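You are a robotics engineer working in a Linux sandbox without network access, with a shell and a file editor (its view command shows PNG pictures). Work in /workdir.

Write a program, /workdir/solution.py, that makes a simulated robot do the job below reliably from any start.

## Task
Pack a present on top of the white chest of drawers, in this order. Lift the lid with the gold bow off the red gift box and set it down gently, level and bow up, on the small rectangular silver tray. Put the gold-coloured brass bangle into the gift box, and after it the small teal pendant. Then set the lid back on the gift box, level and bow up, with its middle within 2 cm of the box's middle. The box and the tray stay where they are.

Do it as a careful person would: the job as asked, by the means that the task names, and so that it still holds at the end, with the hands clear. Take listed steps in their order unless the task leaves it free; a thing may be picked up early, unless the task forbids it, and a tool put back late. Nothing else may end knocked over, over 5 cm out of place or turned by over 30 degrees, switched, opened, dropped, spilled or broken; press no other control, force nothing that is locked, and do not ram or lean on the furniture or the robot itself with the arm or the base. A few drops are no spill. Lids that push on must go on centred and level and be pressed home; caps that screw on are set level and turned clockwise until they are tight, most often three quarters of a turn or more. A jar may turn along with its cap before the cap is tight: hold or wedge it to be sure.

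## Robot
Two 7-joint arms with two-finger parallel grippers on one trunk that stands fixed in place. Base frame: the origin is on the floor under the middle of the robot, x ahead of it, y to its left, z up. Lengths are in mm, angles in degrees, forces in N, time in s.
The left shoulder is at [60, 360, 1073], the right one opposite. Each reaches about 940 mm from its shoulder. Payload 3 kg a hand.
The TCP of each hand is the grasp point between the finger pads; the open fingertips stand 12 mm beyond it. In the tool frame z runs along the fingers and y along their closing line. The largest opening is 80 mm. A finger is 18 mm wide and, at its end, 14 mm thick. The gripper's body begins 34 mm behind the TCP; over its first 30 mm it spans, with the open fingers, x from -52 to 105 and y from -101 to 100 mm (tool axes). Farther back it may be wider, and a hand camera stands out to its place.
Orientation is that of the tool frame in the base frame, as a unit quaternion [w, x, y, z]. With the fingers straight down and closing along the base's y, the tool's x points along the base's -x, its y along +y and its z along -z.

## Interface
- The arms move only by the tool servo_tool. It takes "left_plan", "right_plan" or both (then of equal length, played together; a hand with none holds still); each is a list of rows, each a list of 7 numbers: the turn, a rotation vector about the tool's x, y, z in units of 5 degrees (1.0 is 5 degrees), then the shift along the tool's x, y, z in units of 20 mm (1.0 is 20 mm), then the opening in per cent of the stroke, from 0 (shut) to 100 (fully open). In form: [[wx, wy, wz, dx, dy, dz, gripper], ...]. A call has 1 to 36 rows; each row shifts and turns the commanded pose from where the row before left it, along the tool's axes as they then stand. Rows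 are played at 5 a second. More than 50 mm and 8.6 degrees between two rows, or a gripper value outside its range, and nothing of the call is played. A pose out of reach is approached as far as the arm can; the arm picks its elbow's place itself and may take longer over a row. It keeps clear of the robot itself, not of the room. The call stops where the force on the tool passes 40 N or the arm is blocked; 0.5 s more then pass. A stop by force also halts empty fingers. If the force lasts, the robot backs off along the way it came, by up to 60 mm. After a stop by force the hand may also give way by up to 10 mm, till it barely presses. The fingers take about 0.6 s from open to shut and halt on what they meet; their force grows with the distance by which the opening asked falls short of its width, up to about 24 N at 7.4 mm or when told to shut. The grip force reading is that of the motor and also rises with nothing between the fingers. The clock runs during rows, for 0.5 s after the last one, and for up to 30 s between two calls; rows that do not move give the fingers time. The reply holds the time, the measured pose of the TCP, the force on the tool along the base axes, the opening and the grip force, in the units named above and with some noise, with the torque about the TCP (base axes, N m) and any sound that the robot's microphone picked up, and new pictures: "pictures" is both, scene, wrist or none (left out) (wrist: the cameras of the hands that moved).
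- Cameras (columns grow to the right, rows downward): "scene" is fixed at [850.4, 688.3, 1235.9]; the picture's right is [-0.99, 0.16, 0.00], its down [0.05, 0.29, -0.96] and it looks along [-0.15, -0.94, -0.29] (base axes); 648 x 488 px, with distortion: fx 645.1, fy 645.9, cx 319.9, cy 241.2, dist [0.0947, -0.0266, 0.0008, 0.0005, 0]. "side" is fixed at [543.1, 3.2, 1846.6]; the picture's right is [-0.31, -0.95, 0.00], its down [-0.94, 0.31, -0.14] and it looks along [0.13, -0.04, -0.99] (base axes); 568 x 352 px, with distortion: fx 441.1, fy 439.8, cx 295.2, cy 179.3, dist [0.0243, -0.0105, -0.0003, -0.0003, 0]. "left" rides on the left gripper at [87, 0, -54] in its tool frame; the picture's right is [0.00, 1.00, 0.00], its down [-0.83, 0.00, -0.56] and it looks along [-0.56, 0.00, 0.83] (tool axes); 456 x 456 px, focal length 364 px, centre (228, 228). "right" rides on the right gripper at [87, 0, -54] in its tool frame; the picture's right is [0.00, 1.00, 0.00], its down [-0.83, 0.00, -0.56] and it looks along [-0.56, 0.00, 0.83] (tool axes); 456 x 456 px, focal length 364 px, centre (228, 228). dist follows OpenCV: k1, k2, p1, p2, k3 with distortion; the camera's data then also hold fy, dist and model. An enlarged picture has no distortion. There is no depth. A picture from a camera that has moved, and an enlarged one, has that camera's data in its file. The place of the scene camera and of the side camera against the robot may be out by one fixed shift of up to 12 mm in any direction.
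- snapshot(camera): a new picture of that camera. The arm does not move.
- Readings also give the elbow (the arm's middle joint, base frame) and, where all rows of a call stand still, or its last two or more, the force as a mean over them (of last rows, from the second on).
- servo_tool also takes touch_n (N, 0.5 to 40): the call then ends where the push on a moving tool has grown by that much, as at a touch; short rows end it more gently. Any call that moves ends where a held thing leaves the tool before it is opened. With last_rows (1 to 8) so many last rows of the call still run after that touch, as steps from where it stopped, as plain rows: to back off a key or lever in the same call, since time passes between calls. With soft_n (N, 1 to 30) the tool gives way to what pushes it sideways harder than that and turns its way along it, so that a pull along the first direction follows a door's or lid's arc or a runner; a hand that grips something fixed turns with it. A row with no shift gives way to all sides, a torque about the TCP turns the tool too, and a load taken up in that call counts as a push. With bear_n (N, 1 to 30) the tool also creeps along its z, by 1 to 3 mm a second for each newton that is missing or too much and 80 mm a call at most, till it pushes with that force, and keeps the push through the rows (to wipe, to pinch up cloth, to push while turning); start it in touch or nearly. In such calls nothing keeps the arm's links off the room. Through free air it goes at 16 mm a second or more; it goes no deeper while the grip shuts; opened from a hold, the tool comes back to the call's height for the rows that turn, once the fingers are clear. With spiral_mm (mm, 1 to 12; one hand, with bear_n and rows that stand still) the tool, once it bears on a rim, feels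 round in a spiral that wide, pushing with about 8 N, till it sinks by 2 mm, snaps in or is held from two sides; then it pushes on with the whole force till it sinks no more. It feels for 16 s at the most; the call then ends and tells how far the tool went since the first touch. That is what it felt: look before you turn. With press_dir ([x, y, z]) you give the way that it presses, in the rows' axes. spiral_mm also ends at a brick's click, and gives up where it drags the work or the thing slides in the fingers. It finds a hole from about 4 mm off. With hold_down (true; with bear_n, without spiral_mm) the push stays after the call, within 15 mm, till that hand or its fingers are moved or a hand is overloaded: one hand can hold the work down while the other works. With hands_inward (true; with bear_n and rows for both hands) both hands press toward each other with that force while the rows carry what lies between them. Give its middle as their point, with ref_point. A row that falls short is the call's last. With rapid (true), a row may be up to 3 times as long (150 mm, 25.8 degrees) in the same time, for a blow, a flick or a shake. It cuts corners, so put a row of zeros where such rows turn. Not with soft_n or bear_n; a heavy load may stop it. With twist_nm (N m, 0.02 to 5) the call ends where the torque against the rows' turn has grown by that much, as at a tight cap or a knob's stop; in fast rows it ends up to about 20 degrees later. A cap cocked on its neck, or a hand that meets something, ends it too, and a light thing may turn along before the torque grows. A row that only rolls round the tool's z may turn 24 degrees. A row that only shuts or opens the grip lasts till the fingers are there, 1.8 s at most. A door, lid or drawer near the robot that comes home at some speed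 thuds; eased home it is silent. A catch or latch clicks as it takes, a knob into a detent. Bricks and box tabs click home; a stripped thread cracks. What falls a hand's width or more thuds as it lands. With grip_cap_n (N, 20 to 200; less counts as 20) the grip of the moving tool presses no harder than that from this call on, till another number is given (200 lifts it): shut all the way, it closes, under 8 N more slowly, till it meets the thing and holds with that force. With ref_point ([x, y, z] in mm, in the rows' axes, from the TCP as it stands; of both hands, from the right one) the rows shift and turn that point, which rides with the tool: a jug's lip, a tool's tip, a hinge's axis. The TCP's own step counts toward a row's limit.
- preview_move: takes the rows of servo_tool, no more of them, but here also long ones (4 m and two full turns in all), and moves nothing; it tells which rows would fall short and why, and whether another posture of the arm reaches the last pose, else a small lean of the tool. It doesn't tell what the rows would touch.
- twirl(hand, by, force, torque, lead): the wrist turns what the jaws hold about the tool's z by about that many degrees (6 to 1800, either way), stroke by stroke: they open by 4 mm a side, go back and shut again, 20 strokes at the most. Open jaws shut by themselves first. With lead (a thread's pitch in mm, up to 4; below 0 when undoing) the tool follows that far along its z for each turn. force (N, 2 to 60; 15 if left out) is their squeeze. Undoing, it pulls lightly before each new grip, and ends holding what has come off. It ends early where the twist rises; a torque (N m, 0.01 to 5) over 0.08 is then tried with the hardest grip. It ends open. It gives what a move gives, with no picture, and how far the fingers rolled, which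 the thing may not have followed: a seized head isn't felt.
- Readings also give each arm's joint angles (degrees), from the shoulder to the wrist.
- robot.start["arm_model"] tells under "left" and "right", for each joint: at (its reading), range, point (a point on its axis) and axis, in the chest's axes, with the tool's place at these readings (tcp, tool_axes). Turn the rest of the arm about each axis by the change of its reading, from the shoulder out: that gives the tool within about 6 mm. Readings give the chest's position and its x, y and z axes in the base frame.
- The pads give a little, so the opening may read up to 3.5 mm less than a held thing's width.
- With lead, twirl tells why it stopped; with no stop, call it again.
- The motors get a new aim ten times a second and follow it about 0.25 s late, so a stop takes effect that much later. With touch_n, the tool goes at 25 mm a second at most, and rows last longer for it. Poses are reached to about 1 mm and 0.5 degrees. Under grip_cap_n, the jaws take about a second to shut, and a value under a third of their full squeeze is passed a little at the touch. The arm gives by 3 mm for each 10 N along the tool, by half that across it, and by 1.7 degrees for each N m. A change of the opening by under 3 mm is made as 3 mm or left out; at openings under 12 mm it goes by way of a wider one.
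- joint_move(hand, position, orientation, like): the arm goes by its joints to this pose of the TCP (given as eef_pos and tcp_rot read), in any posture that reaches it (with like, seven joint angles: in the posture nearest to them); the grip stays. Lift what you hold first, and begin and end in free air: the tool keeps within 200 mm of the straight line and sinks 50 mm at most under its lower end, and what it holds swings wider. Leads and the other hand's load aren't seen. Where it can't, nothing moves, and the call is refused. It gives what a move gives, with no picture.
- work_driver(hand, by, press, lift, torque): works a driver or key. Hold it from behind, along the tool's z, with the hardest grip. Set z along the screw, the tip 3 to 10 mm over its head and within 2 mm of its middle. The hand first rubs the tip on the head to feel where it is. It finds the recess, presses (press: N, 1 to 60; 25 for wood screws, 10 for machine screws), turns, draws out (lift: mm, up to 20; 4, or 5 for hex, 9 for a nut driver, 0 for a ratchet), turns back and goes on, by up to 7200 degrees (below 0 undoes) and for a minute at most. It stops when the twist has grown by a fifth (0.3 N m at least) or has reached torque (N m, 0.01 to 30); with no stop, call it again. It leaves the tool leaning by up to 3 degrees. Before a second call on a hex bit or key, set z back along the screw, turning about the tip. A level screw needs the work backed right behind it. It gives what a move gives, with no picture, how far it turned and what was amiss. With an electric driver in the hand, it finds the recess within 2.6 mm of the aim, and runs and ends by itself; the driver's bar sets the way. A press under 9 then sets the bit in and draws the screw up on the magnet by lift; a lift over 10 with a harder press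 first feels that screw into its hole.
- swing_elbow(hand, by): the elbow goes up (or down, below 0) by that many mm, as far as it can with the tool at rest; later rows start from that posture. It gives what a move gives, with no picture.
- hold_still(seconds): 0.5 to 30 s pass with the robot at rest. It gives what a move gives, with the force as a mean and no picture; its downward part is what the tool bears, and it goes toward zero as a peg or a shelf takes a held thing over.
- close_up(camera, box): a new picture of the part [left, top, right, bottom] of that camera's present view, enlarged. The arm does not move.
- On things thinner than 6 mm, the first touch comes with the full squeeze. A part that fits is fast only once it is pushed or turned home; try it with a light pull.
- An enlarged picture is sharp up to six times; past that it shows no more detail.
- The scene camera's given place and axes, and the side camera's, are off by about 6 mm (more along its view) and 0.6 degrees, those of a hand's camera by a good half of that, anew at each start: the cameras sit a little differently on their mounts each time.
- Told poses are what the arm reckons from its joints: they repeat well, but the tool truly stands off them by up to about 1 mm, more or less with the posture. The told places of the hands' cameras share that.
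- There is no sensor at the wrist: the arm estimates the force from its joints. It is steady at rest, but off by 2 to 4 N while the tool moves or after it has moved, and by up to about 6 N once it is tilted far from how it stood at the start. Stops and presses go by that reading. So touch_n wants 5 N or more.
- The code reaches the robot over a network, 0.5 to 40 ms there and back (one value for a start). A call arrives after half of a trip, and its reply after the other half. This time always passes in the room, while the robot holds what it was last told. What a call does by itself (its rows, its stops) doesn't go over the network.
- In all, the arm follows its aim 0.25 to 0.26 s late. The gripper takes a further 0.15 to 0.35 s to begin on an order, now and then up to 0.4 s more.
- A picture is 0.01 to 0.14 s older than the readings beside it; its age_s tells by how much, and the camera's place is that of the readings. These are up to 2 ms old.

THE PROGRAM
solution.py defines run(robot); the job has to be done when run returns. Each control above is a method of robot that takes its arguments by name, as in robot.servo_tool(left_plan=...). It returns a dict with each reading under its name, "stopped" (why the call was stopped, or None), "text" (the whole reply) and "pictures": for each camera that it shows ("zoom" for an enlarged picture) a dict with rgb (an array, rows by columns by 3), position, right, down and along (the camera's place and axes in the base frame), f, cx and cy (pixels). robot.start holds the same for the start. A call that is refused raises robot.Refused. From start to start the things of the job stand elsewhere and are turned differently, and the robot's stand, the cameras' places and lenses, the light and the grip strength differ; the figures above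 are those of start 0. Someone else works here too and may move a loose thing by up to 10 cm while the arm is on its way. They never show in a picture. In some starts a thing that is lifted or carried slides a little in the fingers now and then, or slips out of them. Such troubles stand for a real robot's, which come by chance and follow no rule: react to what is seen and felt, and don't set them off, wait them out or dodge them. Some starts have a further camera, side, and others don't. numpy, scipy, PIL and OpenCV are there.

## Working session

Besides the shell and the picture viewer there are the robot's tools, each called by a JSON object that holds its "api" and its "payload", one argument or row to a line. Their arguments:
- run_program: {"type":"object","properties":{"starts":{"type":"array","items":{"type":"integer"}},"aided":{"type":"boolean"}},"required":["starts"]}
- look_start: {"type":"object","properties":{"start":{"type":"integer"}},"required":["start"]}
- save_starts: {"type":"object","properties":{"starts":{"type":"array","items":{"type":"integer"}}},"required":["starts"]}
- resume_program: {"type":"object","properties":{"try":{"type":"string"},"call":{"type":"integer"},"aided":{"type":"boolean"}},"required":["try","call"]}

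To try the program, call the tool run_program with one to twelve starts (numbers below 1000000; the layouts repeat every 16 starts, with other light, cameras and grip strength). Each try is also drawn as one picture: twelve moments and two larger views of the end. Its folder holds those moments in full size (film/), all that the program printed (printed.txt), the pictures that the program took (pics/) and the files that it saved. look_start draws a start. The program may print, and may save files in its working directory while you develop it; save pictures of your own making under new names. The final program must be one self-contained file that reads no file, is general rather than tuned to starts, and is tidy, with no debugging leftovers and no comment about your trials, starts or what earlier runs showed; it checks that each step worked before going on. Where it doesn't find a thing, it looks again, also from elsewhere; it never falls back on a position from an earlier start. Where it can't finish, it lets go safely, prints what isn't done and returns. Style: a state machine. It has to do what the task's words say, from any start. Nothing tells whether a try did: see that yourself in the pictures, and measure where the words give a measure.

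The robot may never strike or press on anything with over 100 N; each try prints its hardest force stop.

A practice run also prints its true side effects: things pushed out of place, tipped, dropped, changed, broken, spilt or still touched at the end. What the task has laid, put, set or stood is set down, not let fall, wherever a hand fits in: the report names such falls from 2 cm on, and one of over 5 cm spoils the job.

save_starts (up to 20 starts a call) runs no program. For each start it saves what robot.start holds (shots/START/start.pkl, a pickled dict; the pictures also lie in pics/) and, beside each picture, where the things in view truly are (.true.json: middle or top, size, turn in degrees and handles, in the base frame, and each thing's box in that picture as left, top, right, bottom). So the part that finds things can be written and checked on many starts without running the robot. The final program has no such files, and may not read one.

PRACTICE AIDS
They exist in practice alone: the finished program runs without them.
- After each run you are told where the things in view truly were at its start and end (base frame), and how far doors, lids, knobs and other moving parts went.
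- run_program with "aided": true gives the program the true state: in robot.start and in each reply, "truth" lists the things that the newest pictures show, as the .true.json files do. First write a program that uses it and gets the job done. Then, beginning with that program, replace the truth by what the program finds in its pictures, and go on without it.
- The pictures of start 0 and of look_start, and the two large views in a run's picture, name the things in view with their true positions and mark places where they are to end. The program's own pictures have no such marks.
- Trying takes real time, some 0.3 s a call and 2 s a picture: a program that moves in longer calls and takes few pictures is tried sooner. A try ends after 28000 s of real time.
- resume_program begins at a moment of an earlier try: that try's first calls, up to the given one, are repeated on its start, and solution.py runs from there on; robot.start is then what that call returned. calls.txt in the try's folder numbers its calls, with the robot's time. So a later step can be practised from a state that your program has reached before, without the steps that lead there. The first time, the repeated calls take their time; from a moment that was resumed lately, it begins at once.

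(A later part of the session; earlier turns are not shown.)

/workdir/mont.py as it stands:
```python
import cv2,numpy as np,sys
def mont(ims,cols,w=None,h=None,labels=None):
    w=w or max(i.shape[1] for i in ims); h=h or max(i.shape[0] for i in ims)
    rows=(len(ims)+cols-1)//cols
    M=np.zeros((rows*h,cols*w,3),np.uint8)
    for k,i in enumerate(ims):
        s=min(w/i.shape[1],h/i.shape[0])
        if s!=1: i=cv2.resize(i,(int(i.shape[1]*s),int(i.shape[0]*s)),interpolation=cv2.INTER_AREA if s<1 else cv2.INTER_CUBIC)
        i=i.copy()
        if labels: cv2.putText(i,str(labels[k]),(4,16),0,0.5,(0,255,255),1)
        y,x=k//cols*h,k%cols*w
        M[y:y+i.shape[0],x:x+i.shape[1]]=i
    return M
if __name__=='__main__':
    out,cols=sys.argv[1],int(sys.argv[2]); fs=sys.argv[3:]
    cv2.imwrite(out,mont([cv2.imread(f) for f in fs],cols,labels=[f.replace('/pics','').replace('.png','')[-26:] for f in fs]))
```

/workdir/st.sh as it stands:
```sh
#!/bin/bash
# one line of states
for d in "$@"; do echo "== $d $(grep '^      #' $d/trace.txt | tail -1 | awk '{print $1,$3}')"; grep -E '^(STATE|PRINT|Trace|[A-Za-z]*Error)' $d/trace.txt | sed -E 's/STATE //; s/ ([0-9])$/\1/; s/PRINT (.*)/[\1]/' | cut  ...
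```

```bash
cd /workdir && cat src/f_plan.py
```

```text
# ---------------------------------------------------------------- planning

LEANS = (15, 20, 25, 30, 35, 39, 42, 45, 50)
ROOMY, TIGHT = 14.0, 4.0
EASY_REACH = 790.0

# The fingers' opening on the way in, as asked for the grip and as it then reads; the best lean.
Grip = namedtuple("Grip", "entry squeeze width lean")
GRIPS = {"lid": Grip(38.0, 0.0, 17.0, 33), "bangle": Grip(12.0, 44.0, 33.0, 28), "pendant": Grip(37.0, 0.0, 24.6, 18)}
KNOT_GRIP, RING_GRIP, DISC_GRIP, DISC_RELEASE = 46.0, 4.5, 1.5, 6.5
HOOK_DEPTH, HOOK_LIFT = 9.0, 15.0

CARRY_HEIGHT, HOVER, SHORT = TOP + BOX_HEIGHT + 16.0, 20.0, 12.0

Station = namedtuple("Station", "score tool joints")


def at_box(scene, place):
    return "box" in scene.poses and apart(place, scene.poses["box"].p) < 70


def lift_at(scene, place):
    """How far the hand goes straight up and down over a thing at this place."""
    return max(HOVER, CARRY_HEIGHT - place[2] if at_box(scene, place) else 0)


class Space:
    """How clear of everything a hand stays. Its fingers and their load may touch the things in touched."""

    def __init__(self, scene, opening, touched=(), load=None):
        carried = () if load is None else (load[0],)
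        self.front = scene.front
        self.for_body, self.for_tips = scene.tree(carried), scene.tree((*carried, *touched))
        self.tips, self.load = finger_spheres(opening), load
        if load is not None:
            underside = BODIES[load[0]][BODIES[load[0]][:, 2] < 1]
            self.tips = np.vstack([self.tips, np.insert(load[1](underside), 3, 1.0, axis=1)])

    def gap(self, tree, spheres):
        x, _, z, radius = spheres.T
        things = tree.query(spheres[:, :3], distance_upper_bound=radius.max() + 30)[0]
        wall = self.front + TOP_DEPTH - x
        cabinet = np.hypot(np.maximum(self.front + CABINET_BEHIND_FRONT - x, 0), np.maximum(CABINET_UNDERSIDE - z, 0))
        return np.min(np.minimum.reduce([things, wall, cabinet]) - radius)

    def clearance(self, arm, joints, tool):
        """The least gap, that of the fingers counting double as their place is better known.
        A load that is not well over the top counts as tight."""
        body = np.vstack([arm.spheres(joints), placed(tool, HAND_SPHERES)])
        most = np.clip(tool(self.load[1].p)[0] - self.front, TIGHT + 1, 30) if self.load else 30
        return min(most, np.min(body[:, 2] - body[:, 3]) - TOP, self.gap(self.for_body, body),
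                   2 * self.gap(self.for_tips, placed(tool, self.tips)))

    def along(self, arm, joints, poses, enough=TIGHT):
        """The least clearance on the straight ways between the poses, or the first that is under enough."""
        least = np.inf
        for a, b in zip(poses, poses[1:]):
            for tool in a.steps_to(b, 18, 6):
                joints = arm.solve(joints, tool)
                least = -np.inf if joints is None else min(least, self.clearance(arm, joints, tool))
                if least < enough:
                    return least
        return least

    def rate(self, arm, joints, tool, cost, lift):
        """A station, scored by its clearance, also when lifted, and by how easily the arm stands there; or None."""
        askew, gap = abs(wrap(tool_heading(tool) - heading_of(tool.p - arm.shoulder))), np.inf
        for pose in (tool.moved(UP * lift), tool) if lift else (tool,):
            joints = arm.solve(joints, pose) if askew < 100 else None
            if joints is None or arm.slack(joints) < 0:
                return None
            gap = min(gap, self.clearance(arm, joints, pose))
            if gap < TIGHT:
                return None
        # A wrist that is bent backward makes the arm wind itself up.
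        ease = 0.4 * min(arm.slack(joints), 25) - 0.1 * askew - max(askew - 75, 0) - max(-joints[5], 0)
        return Station(gap - 2 * max(ROOMY - gap, 0) + ease - cost, tool, joints)

    def best(self, arm, joints, options, lift=0.0):
        """The best station among options, which are (tool pose, cost); or None."""
        stations = filter(None, (self.rate(arm, joints, tool, cost, lift) for tool, cost in options))
        return max(stations, key=lambda station: station.score, default=None)

    def headroom(self, arm, joints, tool, wanted):
        """The height to which the tool can rise and keep the wanted clearance."""
        z = tool.p[2]
        while z < TOP + 220 and self.along(arm, joints, [tool.at_height(z), tool.at_height(z + 8)], wanted) >= wanted:
            z += 8
        return z

    def route(self, arm, joints, start, goal):
        """The lowest and straightest roomy way to goal as a list of poses, else the clearest, else None.
        At each end it goes straight up as far as there is room, and out from under the cabinet if need be."""
        there = arm.solve(joints, goal)
        if there is None:
            return None
        now = self.clearance(arm, joints, start) - 1
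        wanted = min(ROOMY, now, self.clearance(arm, there, goal) - 1)
        tops = self.headroom(arm, joints, start, wanted), self.headroom(arm, there, goal, wanted)
        base = min(max(start.p[2], goal.p[2]), TOP + 110)
        ways = []
        for rise, *shifts in product((0, 12, 25, 45, 70, 110), (0, 80, 170), (0, 80, 170)):
            legs = []
            for end, top, shift in zip((start, goal), tops, shifts):
                up = end.at_height(np.clip(base + rise, end.p[2], top))
                out = up.moved([-shift, 0, 0])
                legs.append([end, up, out, out.at_height(max(base + rise, end.p[2])) if shift else out])
            way = distinct(legs[0]) + distinct(legs[1])[::-1]
            ways.append((6 * rise + sum(np.linalg.norm(a.p - b.p) for a, b in zip(way, way[1:])), way))
        best, best_gap = None, min(TIGHT - 2, now)
        for _, way in sorted(ways, key=lambda item: item[0]):
            gap = self.along(arm, joints, way, best_gap + 1 if best else best_gap)
            if gap >= best_gap + bool(best):
                best, best_gap = way[1:], gap
                if gap >= wanted:
                    break
        return best


def distinct(poses):
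    """The poses without those that lie where the one before does."""
    return poses[:1] + [b for a, b in zip(poses, poses[1:]) if np.linalg.norm(a.p - b.p) > 1]


def tool_heading(tool):
    return heading_of(tool.R[:, 1]) + 90.0


def tip_depth(lean):
    """How far the fingertips reach under the TCP."""
    return FINGER_HALF * np.sin(np.radians(lean)) + FINGER_TIP * np.cos(np.radians(lean))


def grips(name, lean):
    """Tool poses in a thing's frame, with their costs: they hold the lid by its knot, the bangle from
    inside, and the pendant by its rim, clear of its eye."""
    axes, spins = leaning(0, lean), np.arange(0, 360, 7.5)
    if name == "lid":
        place, costs = UP * KNOT_GRIP - 4.5 * axes[:, 2], {LOOP_TURN / 2: 0, LOOP_TURN / 2 + 180: 0}
    elif name == "bangle":
        # The more they lean, the sooner the fingers meet the box's rim.
        place, costs = (-2, 0, RING_GRIP + tip_depth(lean)), dict.fromkeys(spins, max(lean - 35, 0))
    else:
        place = (0, 0, DISC_GRIP + tip_depth(lean))
        costs = {spin: max(abs(wrap(spin, 180)) - 35, 0) ** 2 / 40 for spin in spins}
    return [(level(0, 0, 0, spin) @ Pose(place, axes), cost) for spin, cost in costs.items()]


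def free_spots(scene, name):
    """A few places on the top with room for a thing, between the arms and where any lean suits them."""
    grid = corners(scene.front + np.arange(75.0, 290.0, 15.0), scene.middle + np.arange(-360.0, 361.0, 15.0), (TOP,))
    room = scene.tree([name]).query(grid + UP * 5)[0] - np.linalg.norm(BODIES[name][:, :2], axis=1).max()
    cost = np.hypot(grid[:, 0] - EASY_REACH, grid[:, 1] / 2) - 4 * np.minimum(room, 45) + 1000 * (room < 0)
    spots = []
    for spot in grid[np.argsort(cost)]:
        if len(spots) < 4 and all(apart(spot, other) > 40 for other in spots):
            spots.append(spot)
    return spots


def seats(scene, name, target):
    """The poses in which a thing may be let go at its target, with their costs."""
    if target == "top":
        return [(level(*spot, yaw), 3 * rank) for rank, spot in enumerate(free_spots(scene, name))
                for yaw in range(0, 360, 20)]
    if target == "tray":
        # Turned against the tray, the lid bridges the tray's rims and lies level.
        base, height = "tray", TRAY_HEIGHT
        costs = {yaw: abs(yaw % 90 - 45) / 10 for yaw in range(0, 360, 5) if 20 <= yaw % 90 <= 70}
    elif name == "lid":
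        base, height, costs = "box", LID_SEAT, dict.fromkeys(range(0, 360, 90), 0)
    elif name == "bangle":
        base, height, costs = "box", BOX_FLOOR, dict.fromkeys(np.arange(0, 360, 7.5), 0)
    else:
        base, height, costs = "bangle", BOX_FLOOR + DISC_RELEASE, dict.fromkeys(range(0, 360, 10), 0)
    pose = scene.poses[base]
    return [(level(*pose.p[:2], TOP + height, pose.yaw + yaw), cost) for yaw, cost in costs.items()]


def nesting(tool, held):
    """Tool poses that seat a lid on a box that is a few mm off: its near corner dips past the box's rim
    and is drawn in till the box lies in it; then the lid is levelled. The last pose is the seat."""
    lid, rim = tool @ held, BOX_HEIGHT - LID_SEAT
    out = min((toward(lid.yaw + angle) for angle in range(45, 360, 90)), key=lambda way: way @ tool.R[:, 2])
    dipped = Pose(lid.p + UP * (rim + 3), turn(8 * np.cross(UP, out)) @ lid.R)
    way = (dipped.moved(4.5 * out + 8 * UP), dipped.moved(4.5 * out), dipped.moved(-4 * out),
           lid.moved(-5.5 * out + UP * (rim - 5)), lid.moved(-5.5 * out))
    return [pose @ held.inverse() for pose in way]


def vantages(tool, back, rise):
    """Tool poses behind and over tool from which to look at its place, with their costs."""
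    return [(tool.moved(UP * (rise + higher) - (back + farther) * toward(tool_heading(tool))),
             0.3 * abs(higher) + 0.4 * abs(farther))
            for higher in (-30, -15, 0, 12, 25, 40, 60) for farther in (-30, -15, 0, 15, 30)]


def touched_at(target):
    return (target, "bangle", "pendant") if target == "box" else (target,)


def beneath(scene, name):
    """The thing and what it lies on or in."""
    return [other for other, pose in scene.poses.items()
            if other == name or other in ("box", "tray") and apart(pose.p, scene.poses[name].p) < 30]


def best_place(scene, arm, joints, name, held, target):
    """The best station at which to let go of a thing that has the pose held in the tool's frame; or None.
    The hand feels its way into the box, so at a pinch it will do if the way is clear to a little short of there."""
    space = Space(scene, GRIPS[name].width, touched_at(target), (name, held))
    options = seats(scene, name, target)
    for short in (0.0, SHORT) if target == "box" and name != "lid" else (0.0,):
        tools = [(seat.moved(UP * short) @ held.inverse(), cost + 2 * short) for seat, cost in options]
        station = space.best(arm, joints, tools, lift_at(scene, options[0][0].p) - short)
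        if station:
            return station._replace(tool=station.tool.moved(-UP * short))
    return None


# A hand, its pose in the thing's frame and its opening on the way in; for a drag, the shift.
Plan = namedtuple("Plan", "score hand grip opening shift")


def best_transfer(scene, hands, name, target, busy=None):
    """The hand and grip that best take a thing from where it lies to its target, or None."""
    space, pose = Space(scene, GRIPS[name].entry, beneath(scene, name)), scene.poses[name]
    options = []
    for hand, lean in product(hands, LEANS):
        pick = space.best(hand.arm, hand.joints, [(pose @ grip, cost) for grip, cost in grips(name, lean)],
                          lift_at(scene, pose.p))
        if pick:
            options.append((pick, hand, 4 * (hand is busy) - 0.3 * abs(lean - GRIPS[name].lean)))
    best = None
    for pick, hand, bonus in sorted(options, key=lambda option: -option[0].score - option[2]):
        if best and best.score >= pick.score + bonus:
            break
        grip = pose.inverse() @ pick.tool
        place = best_place(scene, hand.arm, pick.joints, name, grip.inverse(), target)
        if place and not (best and best.score >= place.score + bonus):
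            best = Plan(min(pick.score, place.score) + bonus, hand, grip, GRIPS[name].entry, None)
    return best


def best_relay(scene, hands, name, target):
    """How to move a thing that no one grip takes to its target to a free spot from which one does."""
    later = scene.with_pose(name, level(*free_spots(scene, name)[0]))
    return best_transfer(later, hands, name, target) and best_transfer(scene, hands, name, "top")


def best_drag(scene, hands, least):
    """How to draw a bangle that is hard to reach nearer with one or both fingertips hooked into it; or None.
    Both the drag and the transfer after it have to score over least."""
    ring, options = scene.poses["bangle"], []
    for opening, aside, reach in ((0.0, 0, 24), (STROKE, 47, 26.5), (STROKE, -47, 26.5)):
        space = Space(scene, opening, ["bangle"])
        for hand, lean in product(hands, LEANS[3:-1]):
            c, s, _ = toward(lean)
            heel = FINGER_TIP * s - FINGER_HALF * c - HOOK_DEPTH * s / c
            hook = Pose((-reach - heel, aside, RING_HEIGHT - HOOK_DEPTH + tip_depth(lean)), leaning(0, lean))
            hooks = [(level(*ring.p, heading) @ hook, 0) for heading in range(-70, 60, 5)]
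            station = space.best(hand.arm, hand.joints, hooks, HOOK_LIFT)
            if station:
                options.append((station, hand, opening))
    for station, hand, opening in sorted(options, key=lambda option: -option[0].score)[:6]:
        space, plans = Space(scene, opening, load=("bangle", station.tool.inverse() @ ring)), []
        for swerve, length in product((0, -25, 25), (65, 100)):
            shift = -length * toward(tool_heading(station.tool) + swerve)
            gap = space.along(hand.arm, station.joints, [station.tool, station.tool.moved(shift)])
            score, later = min(station.score, 2 * gap), scene.with_pose("bangle", ring.moved(shift))
            after = gap >= TIGHT and score > least and best_transfer(later, [hand], "bangle", "box")
            if after and after.score > least:
                plans.append(Plan(0.7 * score + 0.3 * after.score, hand, ring.inverse() @ station.tool, opening, shift))
        if plans:
            return max(plans, key=lambda plan: plan.score)
    return None
```

```bash
cd /workdir && cat src/g_job.py; cat rec.py
```

```text
# ---------------------------------------------------------------- the job

STEPS = (("lid", "tray"), ("bangle", "box"), ("pendant", "box"), ("lid", "box"))
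STEP_NAMES = ("the lid onto the tray", "the bangle into the box", "the pendant into the box", "the lid onto the box")
MOST_TRIES, MOST_MISSES, MOST_STATES = 10, 4, 250


def parked(hand):
    return Pose([560, SIDE[hand.name] * 450, TOP + 290], leaning(0, 35))


def survey_poses(hand):
    return [Pose([650, SIDE[hand.name] * y, TOP + 385], leaning(0, 45)) for y in (450, 260, 70)]


class Packer:
    """The state machine. Each state is a method that gives the next state, or None at the end."""

    def __init__(self, robot):
        self.robot = robot
        self.hands = [Hand(robot, name) for name in HANDS]
        self.hand = None        # the hand that is out over the top
        self.scene = None
        self.step = self.tries = self.searches = self.misses = 0
        self.plan = None
        self.held = None        # the pose of the thing in the hand, in the tool's frame
        self.gripped = None     # that pose as the fingers shut
        self.taken_from = None

    @property
    def name(self):
        return STEPS[self.step][0]

    @property
    def target(self):
        return STEPS[self.step][1]

    def run(self):
        state = self.unfold
        for _ in range(MOST_STATES):
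            try:
                state = state()
            except (Setback, self.robot.Refused) as why:
                print("Setback:", why)
                state = self.recover
            if state is None:
                return
        self.give_up()

    # ------------------------------------------------------------ states

    def unfold(self):
        """Turns both cameras to the far side, outward round, and finds where they truly sit."""
        for hand in self.hands:
            side = SIDE[hand.name]
            hand.move(Pose([580, side * 300, TOP + 320], leaning(90 * side, 0)))
            hand.move(Pose([600, side * 380, TOP + 340], leaning(0, 15)))
            hand.easy_posture = hand.joints
        return self.survey

    def survey(self):
        """Pictures the whole top from above and finds the things and the clutter on it."""
        self.use(None)
        views = []
        for hand in self.hands:
            own = []
            hand.set_fingers(STROKE)
            for pose in survey_poses(hand):
                hand.move(pose)
                own.append(hand.look())
            hand.move(parked(hand))
            if self.scene is None:
                hand.mount = calibrate([hand.first_view, *own])
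            views += own
        scene = self.scene = self.scene or Scene(views)
        if "box" in scene.poses and not scene.holds("box", "lid"):
            scene.locate_box(views, 150)
        for name in ("tray", "lid", "bangle", "pendant"):
            covered = name == "tray" and scene.holds("tray", "lid") or name != "lid" and scene.holds("box", name)
            if not covered and not scene.locate(name, views):
                scene.poses.pop(name, None)
        self.note_closed_box()
        scene.map_clutter(views)
        return self.choose

    def choose(self):
        """Picks the step that is due, and a hand and grip for it."""
        scene, step = self.scene, self.due_step()
        if step == len(STEPS):
            return self.finish
        if step != self.step:
            self.step, self.tries, self.searches = step, 0, 0
        self.tries += 1
        if self.tries > MOST_TRIES:
            return self.give_up
        if self.name not in scene.poses or self.target not in scene.poses:
            return self.search
        plan = best_transfer(scene, self.hands, self.name, self.target, self.hand)
        if self.name == "bangle" and (plan is None or plan.score < 6):
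            plan = best_drag(scene, self.hands, plan.score + 8 if plan else -np.inf) or plan
        self.plan = plan or best_relay(scene, self.hands, self.name, self.target)
        if self.plan is None:
            print("No clear way to take the", self.name)
            self.tries += 3
            return self.survey
        return self.approach

    def approach(self):
        """Looks at the thing from near by, and again from right over it."""
        self.use(self.plan.hand)
        self.hand.set_fingers(self.plan.opening)
        for close in (False, True):
            before = self.scene.poses[self.name]
            tool = before @ self.plan.grip
            if close:
                self.travel(tool.moved(UP * (lift_at(self.scene, before.p) if self.plan.shift is None else HOOK_LIFT)))
            else:
                self.travel_to_best(vantages(tool, 45, 55))
            closed = self.scene.holds("box", "lid")
            pose = self.scene.locate(self.name, [self.hand.look()], 140)
            if pose is None:
                return self.search
            if closed and self.step == 0:
                self.scene.poses["box"] = level(*pose.p[:2], TOP, pose.yaw)
            if apart(pose.p, before.p) > 12 or np.linalg.norm(turn_of(pose.R @ before.R.T)) > 16:
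                return self.choose
        if not self.plan_is_clear():
            return self.choose
        return self.grasp if self.plan.shift is None else self.draw_nearer

    def draw_nearer(self):
        """Hooks a fingertip into the bangle and slides it to where it can be gripped."""
        self.reach_down()
        self.hand.move(self.hand.pose.moved(self.plan.shift), SLOW)
        self.hand.move(self.hand.pose.moved(-3 * self.plan.shift / np.linalg.norm(self.plan.shift)), SLOW)
        self.scene.poses["bangle"] = self.scene.poses["bangle"].moved(self.plan.shift)
        self.hand.rise(HOOK_LIFT)
        return self.choose

    def grasp(self):
        """Grips the thing and lifts it just clear."""
        hand, pose, grip = self.hand, self.scene.poses[self.name], GRIPS[self.name]
        self.reach_down()
        hand.set_fingers(grip.squeeze)
        if not -4 < hand.opening - grip.width < (10 if self.name == "pendant" else 5):
            hand.set_fingers(grip.entry)
            raise Setback(f"the fingers missed the {self.name}")
        self.taken_from, self.misses = None if at_box(self.scene, pose.p) else pose, 0
        self.held = self.gripped = hand.pose.inverse() @ pose
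        if self.name == "lid" and pose.tilt > 3:
            # A cocked lid may be jammed on the box and would take it along: a light push frees it.
            upright, sag = level(*pose.p, pose.yaw) @ self.held.inverse(), LID_HALF * np.sin(np.radians(pose.tilt))
            if at_box(self.scene, pose.p):
                hand.lower(upright.moved(-UP * sag), 0.0)
            hand.move(upright.moved(UP * sag), SLOW)
        hand.rise(lift_at(self.scene, (hand.pose @ self.held).p))
        return self.carry if self.still_held(hand.look()) else self.recover

    def carry(self):
        """Brings the thing to just short of its target, and looks at both."""
        place, before = self.placement(), self.scene.poses[self.target]
        if place is None:
            self.taken_from = None
        if place is None or self.misses > MOST_MISSES:
            return self.set_aside
        back = {"lid": 95, "bangle": 80, "pendant": 60}[self.name]
        self.travel_to_best(vantages(place.tool, back, CARRY_HEIGHT - (place.tool @ self.held).p[2]))
        view = self.hand.look()
        if not self.still_held(view):
            return self.recover
        if np.linalg.norm(self.held.p - self.gripped.p) > 8 and self.target == "box" and self.tries < 4:
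            print("The", self.name, "has slid in the fingers")
            return self.set_aside
        view = view.without((self.hand.pose @ self.held)(BODIES[self.name]))
        if self.target == "tray":
            return self.set_aside if self.tries < 4 and tray_is_gone(before, view) else self.set_down
        pose = self.scene.locate_box([view], 140)
        if pose is None:
            return self.set_aside
        return self.carry if apart(pose.p, before.p) > 15 else self.set_down

    def set_down(self):
        """Lowers the thing onto its seat, and lets go only if it got there."""
        hand = self.hand
        for close in (False, True):
            place = self.placement()
            if place is None:
                return self.set_aside
            over = place.tool.moved(UP * lift_at(self.scene, (place.tool @ self.held).p))
            if close:
                hand.move(over, SLOW)
            else:
                self.travel(over, touched_at(self.target))
                if not self.still_held(hand.look()):
                    return self.recover
        *via, seat = nesting(place.tool, self.held) if self.misses and self.step == 3 else [place.tool]
        touched = hand.lower(seat, 0.0 if self.name == "pendant" else FEEL, via)
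        if hand.pose.p[2] - seat.p[2] > {"lid": 5.0, "bangle": 16.0, "pendant": 12.0}[self.name]:
            raise Setback(f"the {self.name} stopped short of its seat")
        if self.target == "tray" and not touched and self.tries < 4:
            return self.set_aside
        self.let_go()
        return self.check

    def check(self):
        """Looks whether the thing lies where it was put."""
        self.travel_to_best(vantages(self.hand.pose, 45, 20))
        view = self.hand.look()
        if self.name != "lid":
            self.scene.locate_box([view], 30)
        return self.choose if self.scene.locate(self.name, [view], 140) else self.search

    def set_aside(self):
        """Frees the hand, so as to look at everything anew and take another grip."""
        self.put_down()
        return self.survey

    def recover(self):
        """After a setback: gets clear, and goes on with the thing in the hand or looks for it."""
        self.tries += 1
        if self.scene is None or self.tries > MOST_TRIES + 4:
            return self.give_up
        if self.hand is None:
            return self.survey
        hand = self.hand
        if self.held is not None and self.still_held(hand.look()):
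            hand.rise(float(np.clip(CARRY_HEIGHT - (hand.pose @ self.held).p[2], 0, self.lift())))
            self.misses += 1
            return self.carry
        if self.held is not None:
            print("Lost the", self.name)
            last = hand.pose @ self.held
            self.scene.poses[self.name] = level(*last.p[:2], TOP, last.yaw)
            self.held = None
            hand.set_fingers(GRIPS[self.name].entry)
        hand.rise(float(np.clip(TOP + 90 - hand.pose.p[2], 0, self.lift())))
        return self.search

    def search(self):
        """Looks for a missing thing: where it was, then from above, then closely all over the top."""
        scene = self.scene
        name = self.name if self.target in scene.poses or self.name not in scene.poses else self.target
        self.searches += 1
        if name in scene.poses and self.peer(name, scene.poses[name].p):
            self.searches = 0
            return self.choose
        if self.searches == 1:
            return self.survey
        places = [scene.poses[other].p for other in ("box", "tray") if other in scene.poses]
        places += [np.array([scene.front + x, scene.middle + y, TOP])
                   for y in (0, -170, 170, -340, 340) for x in (90, 230, 370)]
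        scene.poses.pop(name, None)
        if any(self.peer(name, place) for place in places):
            self.searches = 0
            self.note_closed_box()
            return self.choose
        print("Can't find the", name)
        return self.give_up

    def finish(self):
        self.use(None)
        print("The present is packed.")

    def give_up(self):
        """Sets down what is held, withdraws and tells what is left."""
        for action in (self.put_down, self.let_go, lambda: self.use(None)):
            try:
                action()
            except (Setback, self.robot.Refused) as why:
                print("Setback:", why)
        print("Not done:", "; ".join(STEP_NAMES[self.step:]))

    # ------------------------------------------------------------ what the states share

    def due_step(self):
        """The first step whose result is not there. The lid's stay on the tray counts once it was seen."""
        holds = self.scene.holds
        if self.step == 0 and not holds("tray", "lid"):
            return 0
        due = next((k for k in (1, 2, 3) if not holds(STEPS[k][1], STEPS[k][0])), len(STEPS))
        return 0 if due < 3 and holds("box", "lid") else due

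    def note_closed_box(self):
        """At the outset the box is hidden under its lid."""
        poses = self.scene.poses
        if "box" not in poses and "lid" in poses:
            poses["box"] = level(*poses["lid"].p[:2], TOP, poses["lid"].yaw)
            poses["lid"] = poses["box"].moved(UP * LID_SEAT)

    def use(self, hand):
        """Parks the hand that is out, unless it is the one wanted."""
        if self.hand not in (None, hand):
            self.travel(Pose([640, SIDE[self.hand.name] * 260, TOP + 230], leaning(0, 35)))
            back, self.hand = self.hand, None
            back.move(parked(back))
            back.unwind()
        self.hand = hand

    def space(self, touched=()):
        return Space(self.scene, self.hand.opening, touched, self.held and (self.name, self.held))

    def travel(self, goal, touched=()):
        hand = self.hand
        way = self.space(touched).route(hand.arm, hand.joints, hand.pose, goal)
        if way is None:
            raise Setback("no clear way")
        for pose in way:
            hand.move(pose, FAST if self.held is None else CAREFUL)

    def travel_to_best(self, options):
        station = self.space().best(self.hand.arm, self.hand.joints, options)
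        if station is None:
            raise Setback("no clear place to look from")
        self.travel(station.tool)

    def peer(self, name, place):
        """Looks closely at a place with the hand that gets there best. Tells whether the thing showed."""
        space, stations = Space(self.scene, STROKE), []
        for hand in self.hands:
            bearing = heading_of(place - hand.arm.shoulder)
            options = [(Pose([*place[:2], TOP + height] - back * toward(bearing + swerve), leaning(bearing + swerve, lean)),
                        0.2 * (110 - height) + 0.2 * abs(back - 40) - 8 * (hand is self.hand))
                       for swerve, lean, height, back in product((0, -25), (30, 40), (110, 90), (40, 90))]
            stations.append((space.best(hand.arm, hand.joints, options), hand))
        station, hand = max(stations, key=lambda item: item[0].score if item[0] else -np.inf)
        if station is None:
            return False
        self.use(hand)
        self.travel(station.tool)
        hand.set_fingers(STROKE)
        return self.scene.locate(name, [hand.look()]) is not None

    def plan_is_clear(self):
        """Whether the rest of the plan is clear in the posture that the arm has come to."""
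        hand, tool = self.hand, self.scene.poses[self.name] @ self.plan.grip
        way = [hand.pose, tool] if self.plan.shift is None else [hand.pose, tool, tool.moved(self.plan.shift)]
        return self.space(beneath(self.scene, self.name)).along(hand.arm, hand.joints, way, TIGHT - 2) >= TIGHT - 2

    def reach_down(self):
        """Lowers the fingers to the planned grip. For the flat pendant they feel for the surface under it."""
        hand, tool = self.hand, self.scene.poses[self.name] @ self.plan.grip
        hand.move(tool.at_height(hand.pose.p[2]), SLOW)
        touched = hand.lower(tool, FEEL if self.name == "pendant" else 0.0)
        if hand.pose.p[2] - tool.p[2] > 2.5:
            raise Setback(f"the fingers met something over the {self.name}")
        if touched:
            hand.rise(DISC_GRIP)

    def still_held(self, view):
        """Whether the thing shows in the fingers; notes how it sits there now."""
        hand = self.hand
        if abs(hand.opening - hand.asked) < 4:
            return False
        edges, spread = bangle_edges, (4, 4, 4, 4, 4, 5)
        if self.name == "lid":
            edges, view = held_lid_edges, view.without(self.scene.poses["box"](BOX_SHAPE))
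        elif self.name == "pendant":
            edges, spread = pendant_back_edges if self.scene.face_down else pendant_edges, (4, 4, 1, 0.02, 0.02, 0.02)
        expected = hand.pose @ self.held
        pose, share, _ = max((fit_thing(edges, expected, [view], spread, reaches) for reaches in (NEAR, USUAL)),
                             key=lambda fit: fit[1])
        if share < 0.75:
            wide = fit_thing(edges, pose, [view], 2.5 * np.array(spread), FAR)
            pose, share, _ = max((pose, share, 0), wide, key=lambda fit: fit[1])
        if share > 0.35:
            self.held = hand.pose.inverse() @ pose
        return True

    def lift(self):
        return lift_at(self.scene, [*self.hand.pose.p[:2], TOP + BOX_FLOOR])

    def placement(self):
        return best_place(self.scene, self.hand.arm, self.hand.joints, self.name, self.held, self.target)

    def put_down(self):
        """Sets the held thing down where it came from or on a free spot, or else right where it is."""
        if self.held is None:
            return
        hand, options, lift = self.hand, seats(self.scene, self.name, "top"), CARRY_HEIGHT - TOP
        if self.taken_from is not None:
            options.append((self.taken_from, -20))
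        station = self.space(["tray"]).best(hand.arm, hand.joints,
                                            [(seat @ self.held.inverse(), cost) for seat, cost in options], lift)
        if station:
            self.travel(station.tool.moved(UP * lift), ["tray"])
        goal = station.tool if station else hand.pose.moved(UP * (TOP - (hand.pose @ self.held).p[2]))
        hand.lower(goal)
        if hand.pose.p[2] - goal.p[2] > 15:
            hand.rise(2.0)
            hand.lower(goal)
        self.let_go()

    def let_go(self):
        """Frees the thing and lifts the fingers off it. So as not to hook the bangle, they narrow over the pendant."""
        if self.held is None:
            return
        hand, pose = self.hand, self.hand.pose @ self.held
        self.scene.poses[self.name], self.held = pose, None
        if self.name == "pendant" and at_box(self.scene, pose.p):
            hand.set_fingers(hand.opening + 5)
            hand.rise(3.0)
            hand.set_fingers(15.0)
            if hand.opening > 19:
                hand.set_fingers(hand.opening + 5)
        else:
            hand.set_fingers(GRIPS[self.name].entry)
        hand.rise(lift_at(self.scene, pose.p))


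def run(robot):
    Packer(robot).run()


import builtins as _b, traceback as _tb, time as _t
_LOG = open("trace.txt", "w")


def _note(*a):
    _b.print(*a, file=_LOG, flush=True)


def print(*a):
    _note("PRINT", *a)
    _b.print(*a)


class _Recorder:
    def __init__(self, robot):
        self._r, self.start, self.Refused = robot, robot.start, robot.Refused
        self.log = [("start", {}, robot.start)]

    def __getattr__(self, name):
        def call(**kw):
            reply = getattr(self._r, name)(**kw)
            self.log.append((name, kw, reply))
            h = kw.get("hand") or ("left" if "left_plan" in kw else "right")
            _note("      #%d %s t=%.0f n=%d %s op %.1f F%s q%s %s%s" % (
                len(self.log) - 1, h[0], reply["time_s"], len(kw.get(h + "_plan", "")), reply[h + "_eef_pos"], reply[h + "_opening"],
                [round(x) for x in reply[h + "_ft_force"]], [round(x) for x in reply[h + "_joint angles"]],
                "PIC " if reply.get("pictures") else "", "STOP " + reply["stopped"] if reply["stopped"] else ""))
            if reply.get("truth") and reply.get("pictures"):
                _note("        truth", [(t["name"].split()[-1], t.get("centre"), t.get("yaw"), t.get("foot_top_z")) for t in reply["truth"]
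                                 if t["name"] in ("box lid", "gift box", "brass bangle", "teal resin pendant")])
            return reply
        return call


def _wrap(cls, name, after):
    f = getattr(cls, name)

    def g(self, *a, **k):
        if after is None:
            _note("STATE", name, self.step)
        r = f(self, *a, **k)
        if after:
            _note("   ", name, after(self, a, r))
        return r
    setattr(cls, name, g)


for _n in "survey choose approach draw_nearer grasp carry set_down check set_aside recover search finish give_up".split():
    _wrap(Packer, _n, None)
_fits = []
_fit0 = fit_thing


def fit_thing(*a):
    r = _fit0(*a)
    _fits.append(r)
    return r


def _last(n=2):
    out = "nfit %d " % len(_fits) + " | ".join("%s %.2f %.2f" % f for f in _fits[-n:])
    _fits.clear()
    return out


_wrap(Scene, "locate", lambda s, a, r: "%s -> %s   %s" % (a[0], r, _last()))
_wrap(Packer, "still_held", lambda s, a, r: "%s held %s   %s" % (r, s.held.p.round(1), _last()))
_bt = best_transfer


def best_transfer(scene, hands, name, *a):
    r = _bt(scene, hands, name, *a)
    t = r and scene.poses[name] @ r.grip
    _note("    plan", name, r and "%s score %.0f lean %.0f head %.0f" % (r.hand.name, r.score, 180 - t.tilt, wrap(tool_heading(t))))
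    return r


def run(robot):
    import pickle
    r = _Recorder(robot)
    resumed = robot.start["time_s"] > 5
    if resumed:
        _note("resumed", list(robot.start))
        z = [[0, 0, 0, 0, 0, 0, 100]]
        r.start = {**robot.start, **robot.servo_tool(left_plan=z, right_plan=z, pictures="wrist")}
        if "arm_model" not in r.start:
            r.start["arm_model"] = pickle.load(open("/workdir/runs/014_start52/log.pkl", "rb"))[0][2]["arm_model"]
        r.log[0] = ("start", {}, r.start)
    p = Packer(r)
    if resumed:
        for h in p.hands:
            h.easy_posture = h.joints
        p.unfold = p.survey
    try:
        p.run()
    except Exception:
        _note(_tb.format_exc())
        raise
    finally:
        pickle.dump(r.log, open("log.pkl", "wb"))
```

```bash
cd /workdir && grep -v "^      #" runs/022_start98/trace.txt | cut -c1-220 | head -60
```

```text
resumed ['stopped', 'text', 'time_s', 'left_eef_pos', 'left_tcp_rot', 'left_ft_force', 'left_torque', 'left_opening', 'left_grasp_force', 'left_joint angles', 'left_elbow', 'right_eef_pos', 'right_tcp_rot', 'right_ft_for
STATE survey 0
        truth [('lid', [687.0, 119.0, 895.0], -150.0, [869.0, 921.0]), ('bangle', [641.0, -13.0, 868.0], 72.0, [860.0, 876.0]), ('box', [912.0, -53.0, 876.0], -180.0, [860.0, 892.0]), ('pendant', [653.0, -174.0, 863.0], 
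        truth [('lid', [687.0, 119.0, 895.0], -150.0, [869.0, 921.0]), ('bangle', [641.0, -13.0, 868.0], 72.0, [860.0, 876.0]), ('box', [912.0, -53.0, 876.0], -180.0, [860.0, 892.0]), ('pendant', [653.0, -174.0, 863.0], 
        truth [('lid', [687.0, 119.0, 895.0], -150.0, [869.0, 921.0]), ('bangle', [641.0, -13.0, 868.0], 72.0, [860.0, 876.0]), ('box', [912.0, -53.0, 876.0], -180.0, [860.0, 892.0]), ('pendant', [653.0, -174.0, 863.0], 
        truth [('lid', [687.0, 119.0, 895.0], -150.0, [869.0, 921.0]), ('bangle', [641.0, -13.0, 868.0], 72.0, [860.0, 876.0]), ('box', [912.0, -53.0, 876.0], -180.0, [860.0, 892.0]), ('pendant', [653.0, -174.0, 863.0], 
        truth [('lid', [687.0, 119.0, 895.0], -150.0, [869.0, 921.0]), ('bangle', [641.0, -13.0, 868.0], 72.0, [860.0, 876.0]), ('box', [912.0, -53.0, 876.0], -180.0, [860.0, 892.0]), ('pendant', [653.0, -174.0, 863.0], 
        truth [('lid', [687.0, 119.0, 895.0], -150.0, [869.0, 921.0]), ('bangle', [641.0, -13.0, 868.0], 72.0, [860.0, 876.0]), ('box', [912.0, -53.0, 876.0], -180.0, [860.0, 892.0]), ('pendant', [653.0, -174.0, 863.0], 
    locate tray -> [588.0, -434.0, 860.0] yaw 0.0 tilt 0.0   nfit 0 
    locate lid -> [689.3, 120.9, 860.0] yaw 30.5 tilt 0.0   nfit 2 [689.0, 120.1, 864.5] yaw 29.7 tilt 4.8 0.77 1.00 | [689.3, 120.9, 860.5] yaw 30.5 tilt 0.0 0.72 1.00
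    locate bangle -> [644.0, -14.4, 860.0] yaw -0.0 tilt 0.0   nfit 10 [659.0, 124.8, 886.2] yaw 2.2 tilt 1.5 0.13 1.00 | [660.8, 124.1, 889.0] yaw 1.5 tilt 0.0 0.14 1.00
    locate pendant -> [654.0, -179.8, 860.0] yaw 74.4 tilt 0.0   nfit 8 [654.3, -160.6, 887.1] yaw 0.4 tilt 0.0 0.19 1.00 | [654.3, -160.6, 860.0] yaw 0.4 tilt 0.0 0.00 1.00
STATE choose 0
    plan lid right score 32 lean 20 head 34
STATE approach 0
        truth [('lid', [687.0, 119.0, 895.0], -150.0, [869.0, 921.0]), ('bangle', [641.0, -13.0, 868.0], 72.0, [860.0, 876.0]), ('box', [912.0, -53.0, 876.0], -180.0, [860.0, 892.0]), ('pendant', [653.0, -174.0, 863.0], 
    locate lid -> [688.4, 120.4, 866.0] yaw 30.6 tilt 0.0   nfit 2 [688.5, 120.4, 868.3] yaw 30.6 tilt 0.4 0.78 1.00 | [688.4, 120.4, 867.9] yaw 30.6 tilt 0.0 0.76 1.00
        truth [('lid', [687.0, 119.0, 895.0], -150.0, [869.0, 921.0]), ('bangle', [641.0, -13.0, 868.0], 72.0, [860.0, 876.0]), ('box', [912.0, -53.0, 876.0], -180.0, [860.0, 892.0]), ('pendant', [653.0, -174.0, 863.0], 
    locate lid -> [687.8, 120.3, 866.0] yaw 30.3 tilt 0.0   nfit 2 [687.9, 120.5, 868.2] yaw 30.5 tilt 1.6 0.76 0.77 | [687.8, 120.3, 866.9] yaw 30.3 tilt 0.0 0.74 0.78
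STATE grasp 0
        truth [('lid', [686.0, 121.0, 937.0], -147.0, [911.0, 963.0]), ('bangle', [641.0, -13.0, 868.0], 72.0, [860.0, 876.0]), ('box', [912.0, -53.0, 876.0], -180.0, [860.0, 892.0]), ('pendant', [653.0, -174.0, 863.0], 
    still_held True held [-14.8  -0.2  46.2]   nfit 2 [687.5, 121.9, 910.3] yaw 33.8 tilt 0.5 1.00 0.45 | [687.5, 121.9, 910.3] yaw 33.8 tilt 0.5 1.00 0.45
STATE carry 0
        truth [('lid', [536.0, -392.0, 935.0], 140.0, [909.0, 962.0]), ('bangle', [641.0, -13.0, 868.0], 72.0, [860.0, 876.0]), ('box', [912.0, -53.0, 876.0], -180.0, [860.0, 892.0]), ('pendant', [653.0, -174.0, 863.0], 
    still_held True held [-14.6   0.   46. ]   nfit 2 [537.3, -392.9, 908.4] yaw -39.7 tilt 0.4 0.98 0.69 | [537.3, -392.9, 908.4] yaw -39.7 tilt 0.4 0.98 0.69
STATE set_aside 0
STATE survey 0
        truth [('lid', [776.0, 2.0, 886.0], -160.0, [860.0, 912.0]), ('bangle', [641.0, -13.0, 868.0], 72.0, [860.0, 876.0]), ('box', [912.0, -53.0, 876.0], -180.0, [860.0, 892.0]), ('pendant', [653.0, -174.0, 863.0], -1
        truth [('lid', [776.0, 2.0, 886.0], -160.0, [860.0, 912.0]), ('bangle', [641.0, -13.0, 868.0], 72.0, [860.0, 876.0]), ('box', [912.0, -53.0, 876.0], -180.0, [860.0, 892.0]), ('pendant', [653.0, -174.0, 863.0], -1
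        truth [('lid', [776.0, 2.0, 886.0], -160.0, [860.0, 912.0]), ('bangle', [641.0, -13.0, 868.0], 72.0, [860.0, 876.0]), ('box', [912.0, -53.0, 876.0], -180.0, [860.0, 892.0]), ('pendant', [653.0, -174.0, 863.0], -1
        truth [('lid', [776.0, 2.0, 886.0], -160.0, [860.0, 912.0]), ('bangle', [641.0, -13.0, 868.0], 72.0, [860.0, 876.0]), ('box', [912.0, -53.0, 876.0], -180.0, [860.0, 892.0]), ('pendant', [653.0, -174.0, 863.0], -1
        truth [('lid', [776.0, 2.0, 886.0], -160.0, [860.0, 912.0]), ('bangle', [641.0, -13.0, 868.0], 72.0, [860.0, 876.0]), ('box', [912.0, -53.0, 876.0], -180.0, [860.0, 892.0]), ('pendant', [653.0, -174.0, 863.0], -1
        truth [('lid', [776.0, 2.0, 886.0], -160.0, [860.0, 912.0]), ('bangle', [641.0, -13.0, 868.0], 72.0, [860.0, 876.0]), ('box', [912.0, -53.0, 876.0], -180.0, [860.0, 892.0]), ('pendant', [653.0, -174.0, 863.0], -1
    locate box -> None   nfit 50 [749.6, 71.2, 860.0] yaw 75.4 tilt 0.0 0.03 1.00 | [749.3, 70.7, 860.0] yaw 73.9 tilt 0.0 0.03 1.00
    locate tray -> [728.0, -376.0, 860.0] yaw -88.0 tilt 0.0   nfit 0 
    locate lid -> [779.1, 5.1, 853.9] yaw 20.3 tilt 6.5   nfit 2 [779.1, 5.1, 853.9] yaw 20.3 tilt 6.5 0.88 1.00 | [778.3, 4.7, 859.6] yaw 19.3 tilt 0.0 0.66 1.00
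    locate bangle -> [644.2, -15.0, 860.0] yaw -0.0 tilt 0.0   nfit 12 [535.3, -452.8, 890.7] yaw 0.1 tilt 1.2 0.00 0.91 | [527.0, -447.2, 860.0] yaw 1.5 tilt 0.0 0.00 0.97
    locate pendant -> [654.5, -180.0, 860.0] yaw 77.1 tilt 0.0   nfit 2 [654.6, -179.8, 857.8] yaw 78.5 tilt 0.0 0.71 1.00 | [654.5, -180.0, 859.9] yaw 82.1 tilt 0.0 0.70 1.00
STATE choose 0
    plan lid None
    plan lid None
PRINT No clear way to take the lid
STATE survey 0
        truth [('lid', [776.0, 2.0, 886.0], -160.0, [860.0, 912.0]), ('bangle', [641.0, -13.0, 868.0], 72.0, [860.0, 876.0]), ('box', [912.0, -53.0, 876.0], -180.0, [860.0, 892.0]), ('pendant', [653.0, -174.0, 863.0], -1
        truth [('lid', [776.0, 2.0, 886.0], -160.0, [860.0, 912.0]), ('bangle', [641.0, -13.0, 868.0], 72.0, [860.0, 876.0]), ('box', [912.0, -53.0, 876.0], -180.0, [860.0, 892.0]), ('pendant', [653.0, -174.0, 863.0], -1
        truth [('lid', [776.0, 2.0, 886.0], -160.0, [860.0, 912.0]), ('bangle', [641.0, -13.0, 868.0], 72.0, [860.0, 876.0]), ('box', [912.0, -53.0, 876.0], -180.0, [860.0, 892.0]), ('pendant', [653.0, -174.0, 863.0], -1
        truth [('lid', [776.0, 2.0, 886.0], -160.0, [860.0, 912.0]), ('bangle', [641.0, -13.0, 868.0], 72.0, [860.0, 876.0]), ('box', [912.0, -53.0, 876.0], -180.0, [860.0, 892.0]), ('pendant', [653.0, -174.0, 863.0], -1
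        truth [('lid', [776.0, 2.0, 886.0], -160.0, [860.0, 912.0]), ('bangle', [641.0, -13.0, 868.0], 72.0, [860.0, 876.0]), ('box', [912.0, -53.0, 876.0], -180.0, [860.0, 892.0]), ('pendant', [653.0, -174.0, 863.0], -1
        truth [('lid', [776.0, 2.0, 886.0], -160.0, [860.0, 912.0]), ('bangle', [641.0, -13.0, 868.0], 72.0, [860.0, 876.0]), ('box', [912.0, -53.0, 876.0], -180.0, [860.0, 892.0]), ('pendant', [653.0, -174.0, 863.0], -1
    locate box -> None   nfit 50 [748.3, 70.1, 860.0] yaw 76.5 tilt 0.0 0.03 1.00 | [745.0, 72.3, 860.0] yaw 80.3 tilt 0.0 0.04 1.00
    locate tray -> [728.0, -376.0, 860.0] yaw -88.0 tilt 0.0   nfit 0 
    locate lid -> [778.2, 4.3, 860.0] yaw 19.5 tilt 0.0   nfit 2 [778.9, 4.7, 855.1] yaw 20.3 tilt 4.9 0.92 1.00 | [778.2, 4.3, 859.5] yaw 19.5 tilt 0.0 0.71 1.00
    locate bangle -> [644.2, -14.6, 860.0] yaw -0.0 tilt 0.0   nfit 12 [527.1, -472.5, 860.7] yaw 0.5 tilt 0.9 0.00 0.93 | [527.1, -472.5, 860.0] yaw 0.5 tilt 0.0 0.00 0.93
    locate pendant -> [654.9, -179.9, 860.0] yaw 77.2 tilt 0.0   nfit 12 [654.8, -185.5, 887.0] yaw 1.8 tilt 0.0 0.19 1.00 | [655.0, -179.9, 859.8] yaw 3.2 tilt 0.0 0.65 1.00
STATE choose 0
    plan lid None
    plan lid None
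PRINT No clear way to take the lid
STATE survey 0
        truth [('lid', [776.0, 2.0, 886.0], -160.0, [860.0, 912.0]), ('bangle', [641.0, -13.0, 868.0], 72.0, [860.0, 876.0]), ('box', [912.0, -53.0, 876.0], -180.0, [860.0, 892.0]), ('pendant', [653.0, -174.0, 863.0], -1
```

```bash
cd /workdir && awk 'length > 120 {print FILENAME": "FNR": "length}' src/*.py; python3 -m pyflakes --version 2>/dev/null; python3 -m pycodestyle --version 2>/dev/null; ./st.sh runs/021_start*
```

```text
src/g_job.py: 323: 124
== runs/021_start100 #126 t=210
survey0 OK0 OK1 OK2 OK3 choose3 finish3 [The present is packed.] 
== runs/021_start101 #158 t=289
survey0 OK0 choose0 approach1 grasp1 carry1 set_aside1 survey1 OK1 OK2 OK3 choose3 finish3 [The present is packed.] 
== runs/021_start102 #153 t=260
survey0 OK0 choose0 approach1 [Setback: no clear way] recover1 search1 choose1 approach1 draw_nearer1 OK1 OK2 OK3 choose3 finish3 [The present is packed.] 
== runs/021_start103 #123 t=199
survey0 OK0 OK1 OK2 OK3 choose3 finish3 [The present is packed.] 
== runs/021_start104 #125 t=208
survey0 OK0 OK1 OK2 OK3 choose3 finish3 [The present is packed.] 
== runs/021_start105 #133 t=222
survey0 OK0 choose0 approach1 draw_nearer1 OK1 OK2 OK3 choose3 finish3 [The present is packed.] 
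== runs/021_start106 #123 t=206
survey0 OK0 OK1 OK2 OK3 choose3 finish3 [The present is packed.] 
== runs/021_start107 #156 t=250
survey0 OK0 choose0 approach1 grasp1 carry1 carry1 set_down1 check1 choose1 approach2 grasp2 carry2 [Setback: stopped in row 4 (right hand): the held thing left the tool; the commanded pose is now the measured  recover2 [Lost the pendant] search2 OK2 OK3 choose3 finish3 [The present is packed.] 
== runs/021_start108 #133 t=210
survey0 OK0 OK1 OK2 choose2 approach3 grasp3 carry3 set_down3 [Setback: the lid stopped short of its seat] recover3 carry3 set_down3 check3 choose3 finish3 [The present is packed.] 
== runs/021_start97 #137 t=246
survey0 OK0 choose0 approach1 draw_nearer1 OK1 OK2 OK3 choose3 finish3 [The present is packed.] 
== runs/021_start98 #367 t=848
survey0 OK0 choose0 approach1 grasp1 carry1 set_aside1 survey1 choose1 approach1 grasp1 carry1 set_aside1 survey1 choose1 approach1 grasp1 carry1 set_aside1 survey1 choose1 approach1 choose1 approach1 draw_nearer1 choose1 approach1 grasp1 carry1 set_aside1 survey1 choose1 approach1 grasp1 carry1 set_aside1 survey1 choose1 approach1 grasp1 carry1 set_aside1 survey1 OK1 OK2 OK3 choose3 finish3 [The present is packed.] 
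== runs/021_start99 #120 t=198
survey0 OK0 OK1 OK2 OK3 choose3 finish3 [The present is packed.] 
```

```bash
cd /workdir && cat replay.py; cat pic.py; grep -n "locate tray" runs/021_start98/trace.txt | head -20; ls runs/022_start98 runs/022_start98/pics | head -60
```

```text
# replay(run, upto): runs the run's own solution against its log; gives the namespace and the packer as it stood
import pickle,os,tempfile
class Stop(BaseException): pass
def replay(run,upto,own=True,stop_at=None):
    L=pickle.load(open(run+'/log.pkl','rb')); src=open(run+'/solution.py' if own else 'solution.py').read()
    src=src.split('\nimport builtins as _b')[0]; ns={}; exec(src,ns)
    class Rob:
        Refused=type('R',(Exception,),{}); start=L[0][2]; k=0
        def servo_tool(s,**kw):
            if s.k>=upto: raise Stop
            s.k+=1; return L[s.k][2]
    rob=Rob(); P=ns['Packer'](rob)
    if stop_at:
        f=getattr(ns['Packer'],stop_at)
        def g(s,*a):
            if rob.k>=upto: raise Stop
            return f(s,*a)
        setattr(ns['Packer'],stop_at,g)
    try: P.run()
    except Stop: pass
    return ns,P,L
import pickle,sys,cv2,numpy as np
from mont import mont
# pic.py cols scale crop run:call ...
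cols,sc=int(sys.argv[1]),float(sys.argv[2]); crop=eval(sys.argv[3]); ims=[];C={}
for a in sys.argv[4:]:
    run,c=a.split(':'); L=C.setdefault(run,None) or pickle.load(open('runs/%s/log.pkl'%run,'rb')); C[run]=L
    P=L[int(c)][2]['pictures']; im=list(P.values())[0]['rgb'][...,::-1]
    if crop: im=im[crop[1]:crop[3],crop[0]:crop[2]]
    ims.append(cv2.resize(np.ascontiguousarray(im),None,fx=sc,fy=sc,interpolation=cv2.INTER_CUBIC))
cv2.imwrite('v/a.png',mont(ims,cols,labels=[a[-12:] for a in sys.argv[4:]]))
28:    locate tray -> [688.0, 120.0, 860.0] yaw -24.0 tilt 0.0   nfit 0 
runs/022_start98:
calls.txt
film
film.png
log.pkl
pics
printed.txt
solution.py
trace.txt

runs/022_start98/pics:
109_left.json
109_left.png
109_right.json
109_right.png
112_left.json
112_left.png
114_left.json
114_left.png
117_left.json
117_left.png
121_right.json
121_right.png
124_right.json
124_right.png
126_right.json
126_right.png
131_right.json
131_right.png
134_right.json
134_right.png
140_right.json
140_right.png
144_right.json
144_right.png
157_left.json
157_left.png
160_left.json
160_left.png
162_left.json
162_left.png
166_right.json
166_right.png
169_right.json
169_right.png
171_right.json
171_right.png
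176_left.json
176_left.png
178_left.json
178_left.png
180_left.json
180_left.png
184_right.json
184_right.png
187_right.json
187_right.png
189_right.json
189_right.png
194_left.json
```

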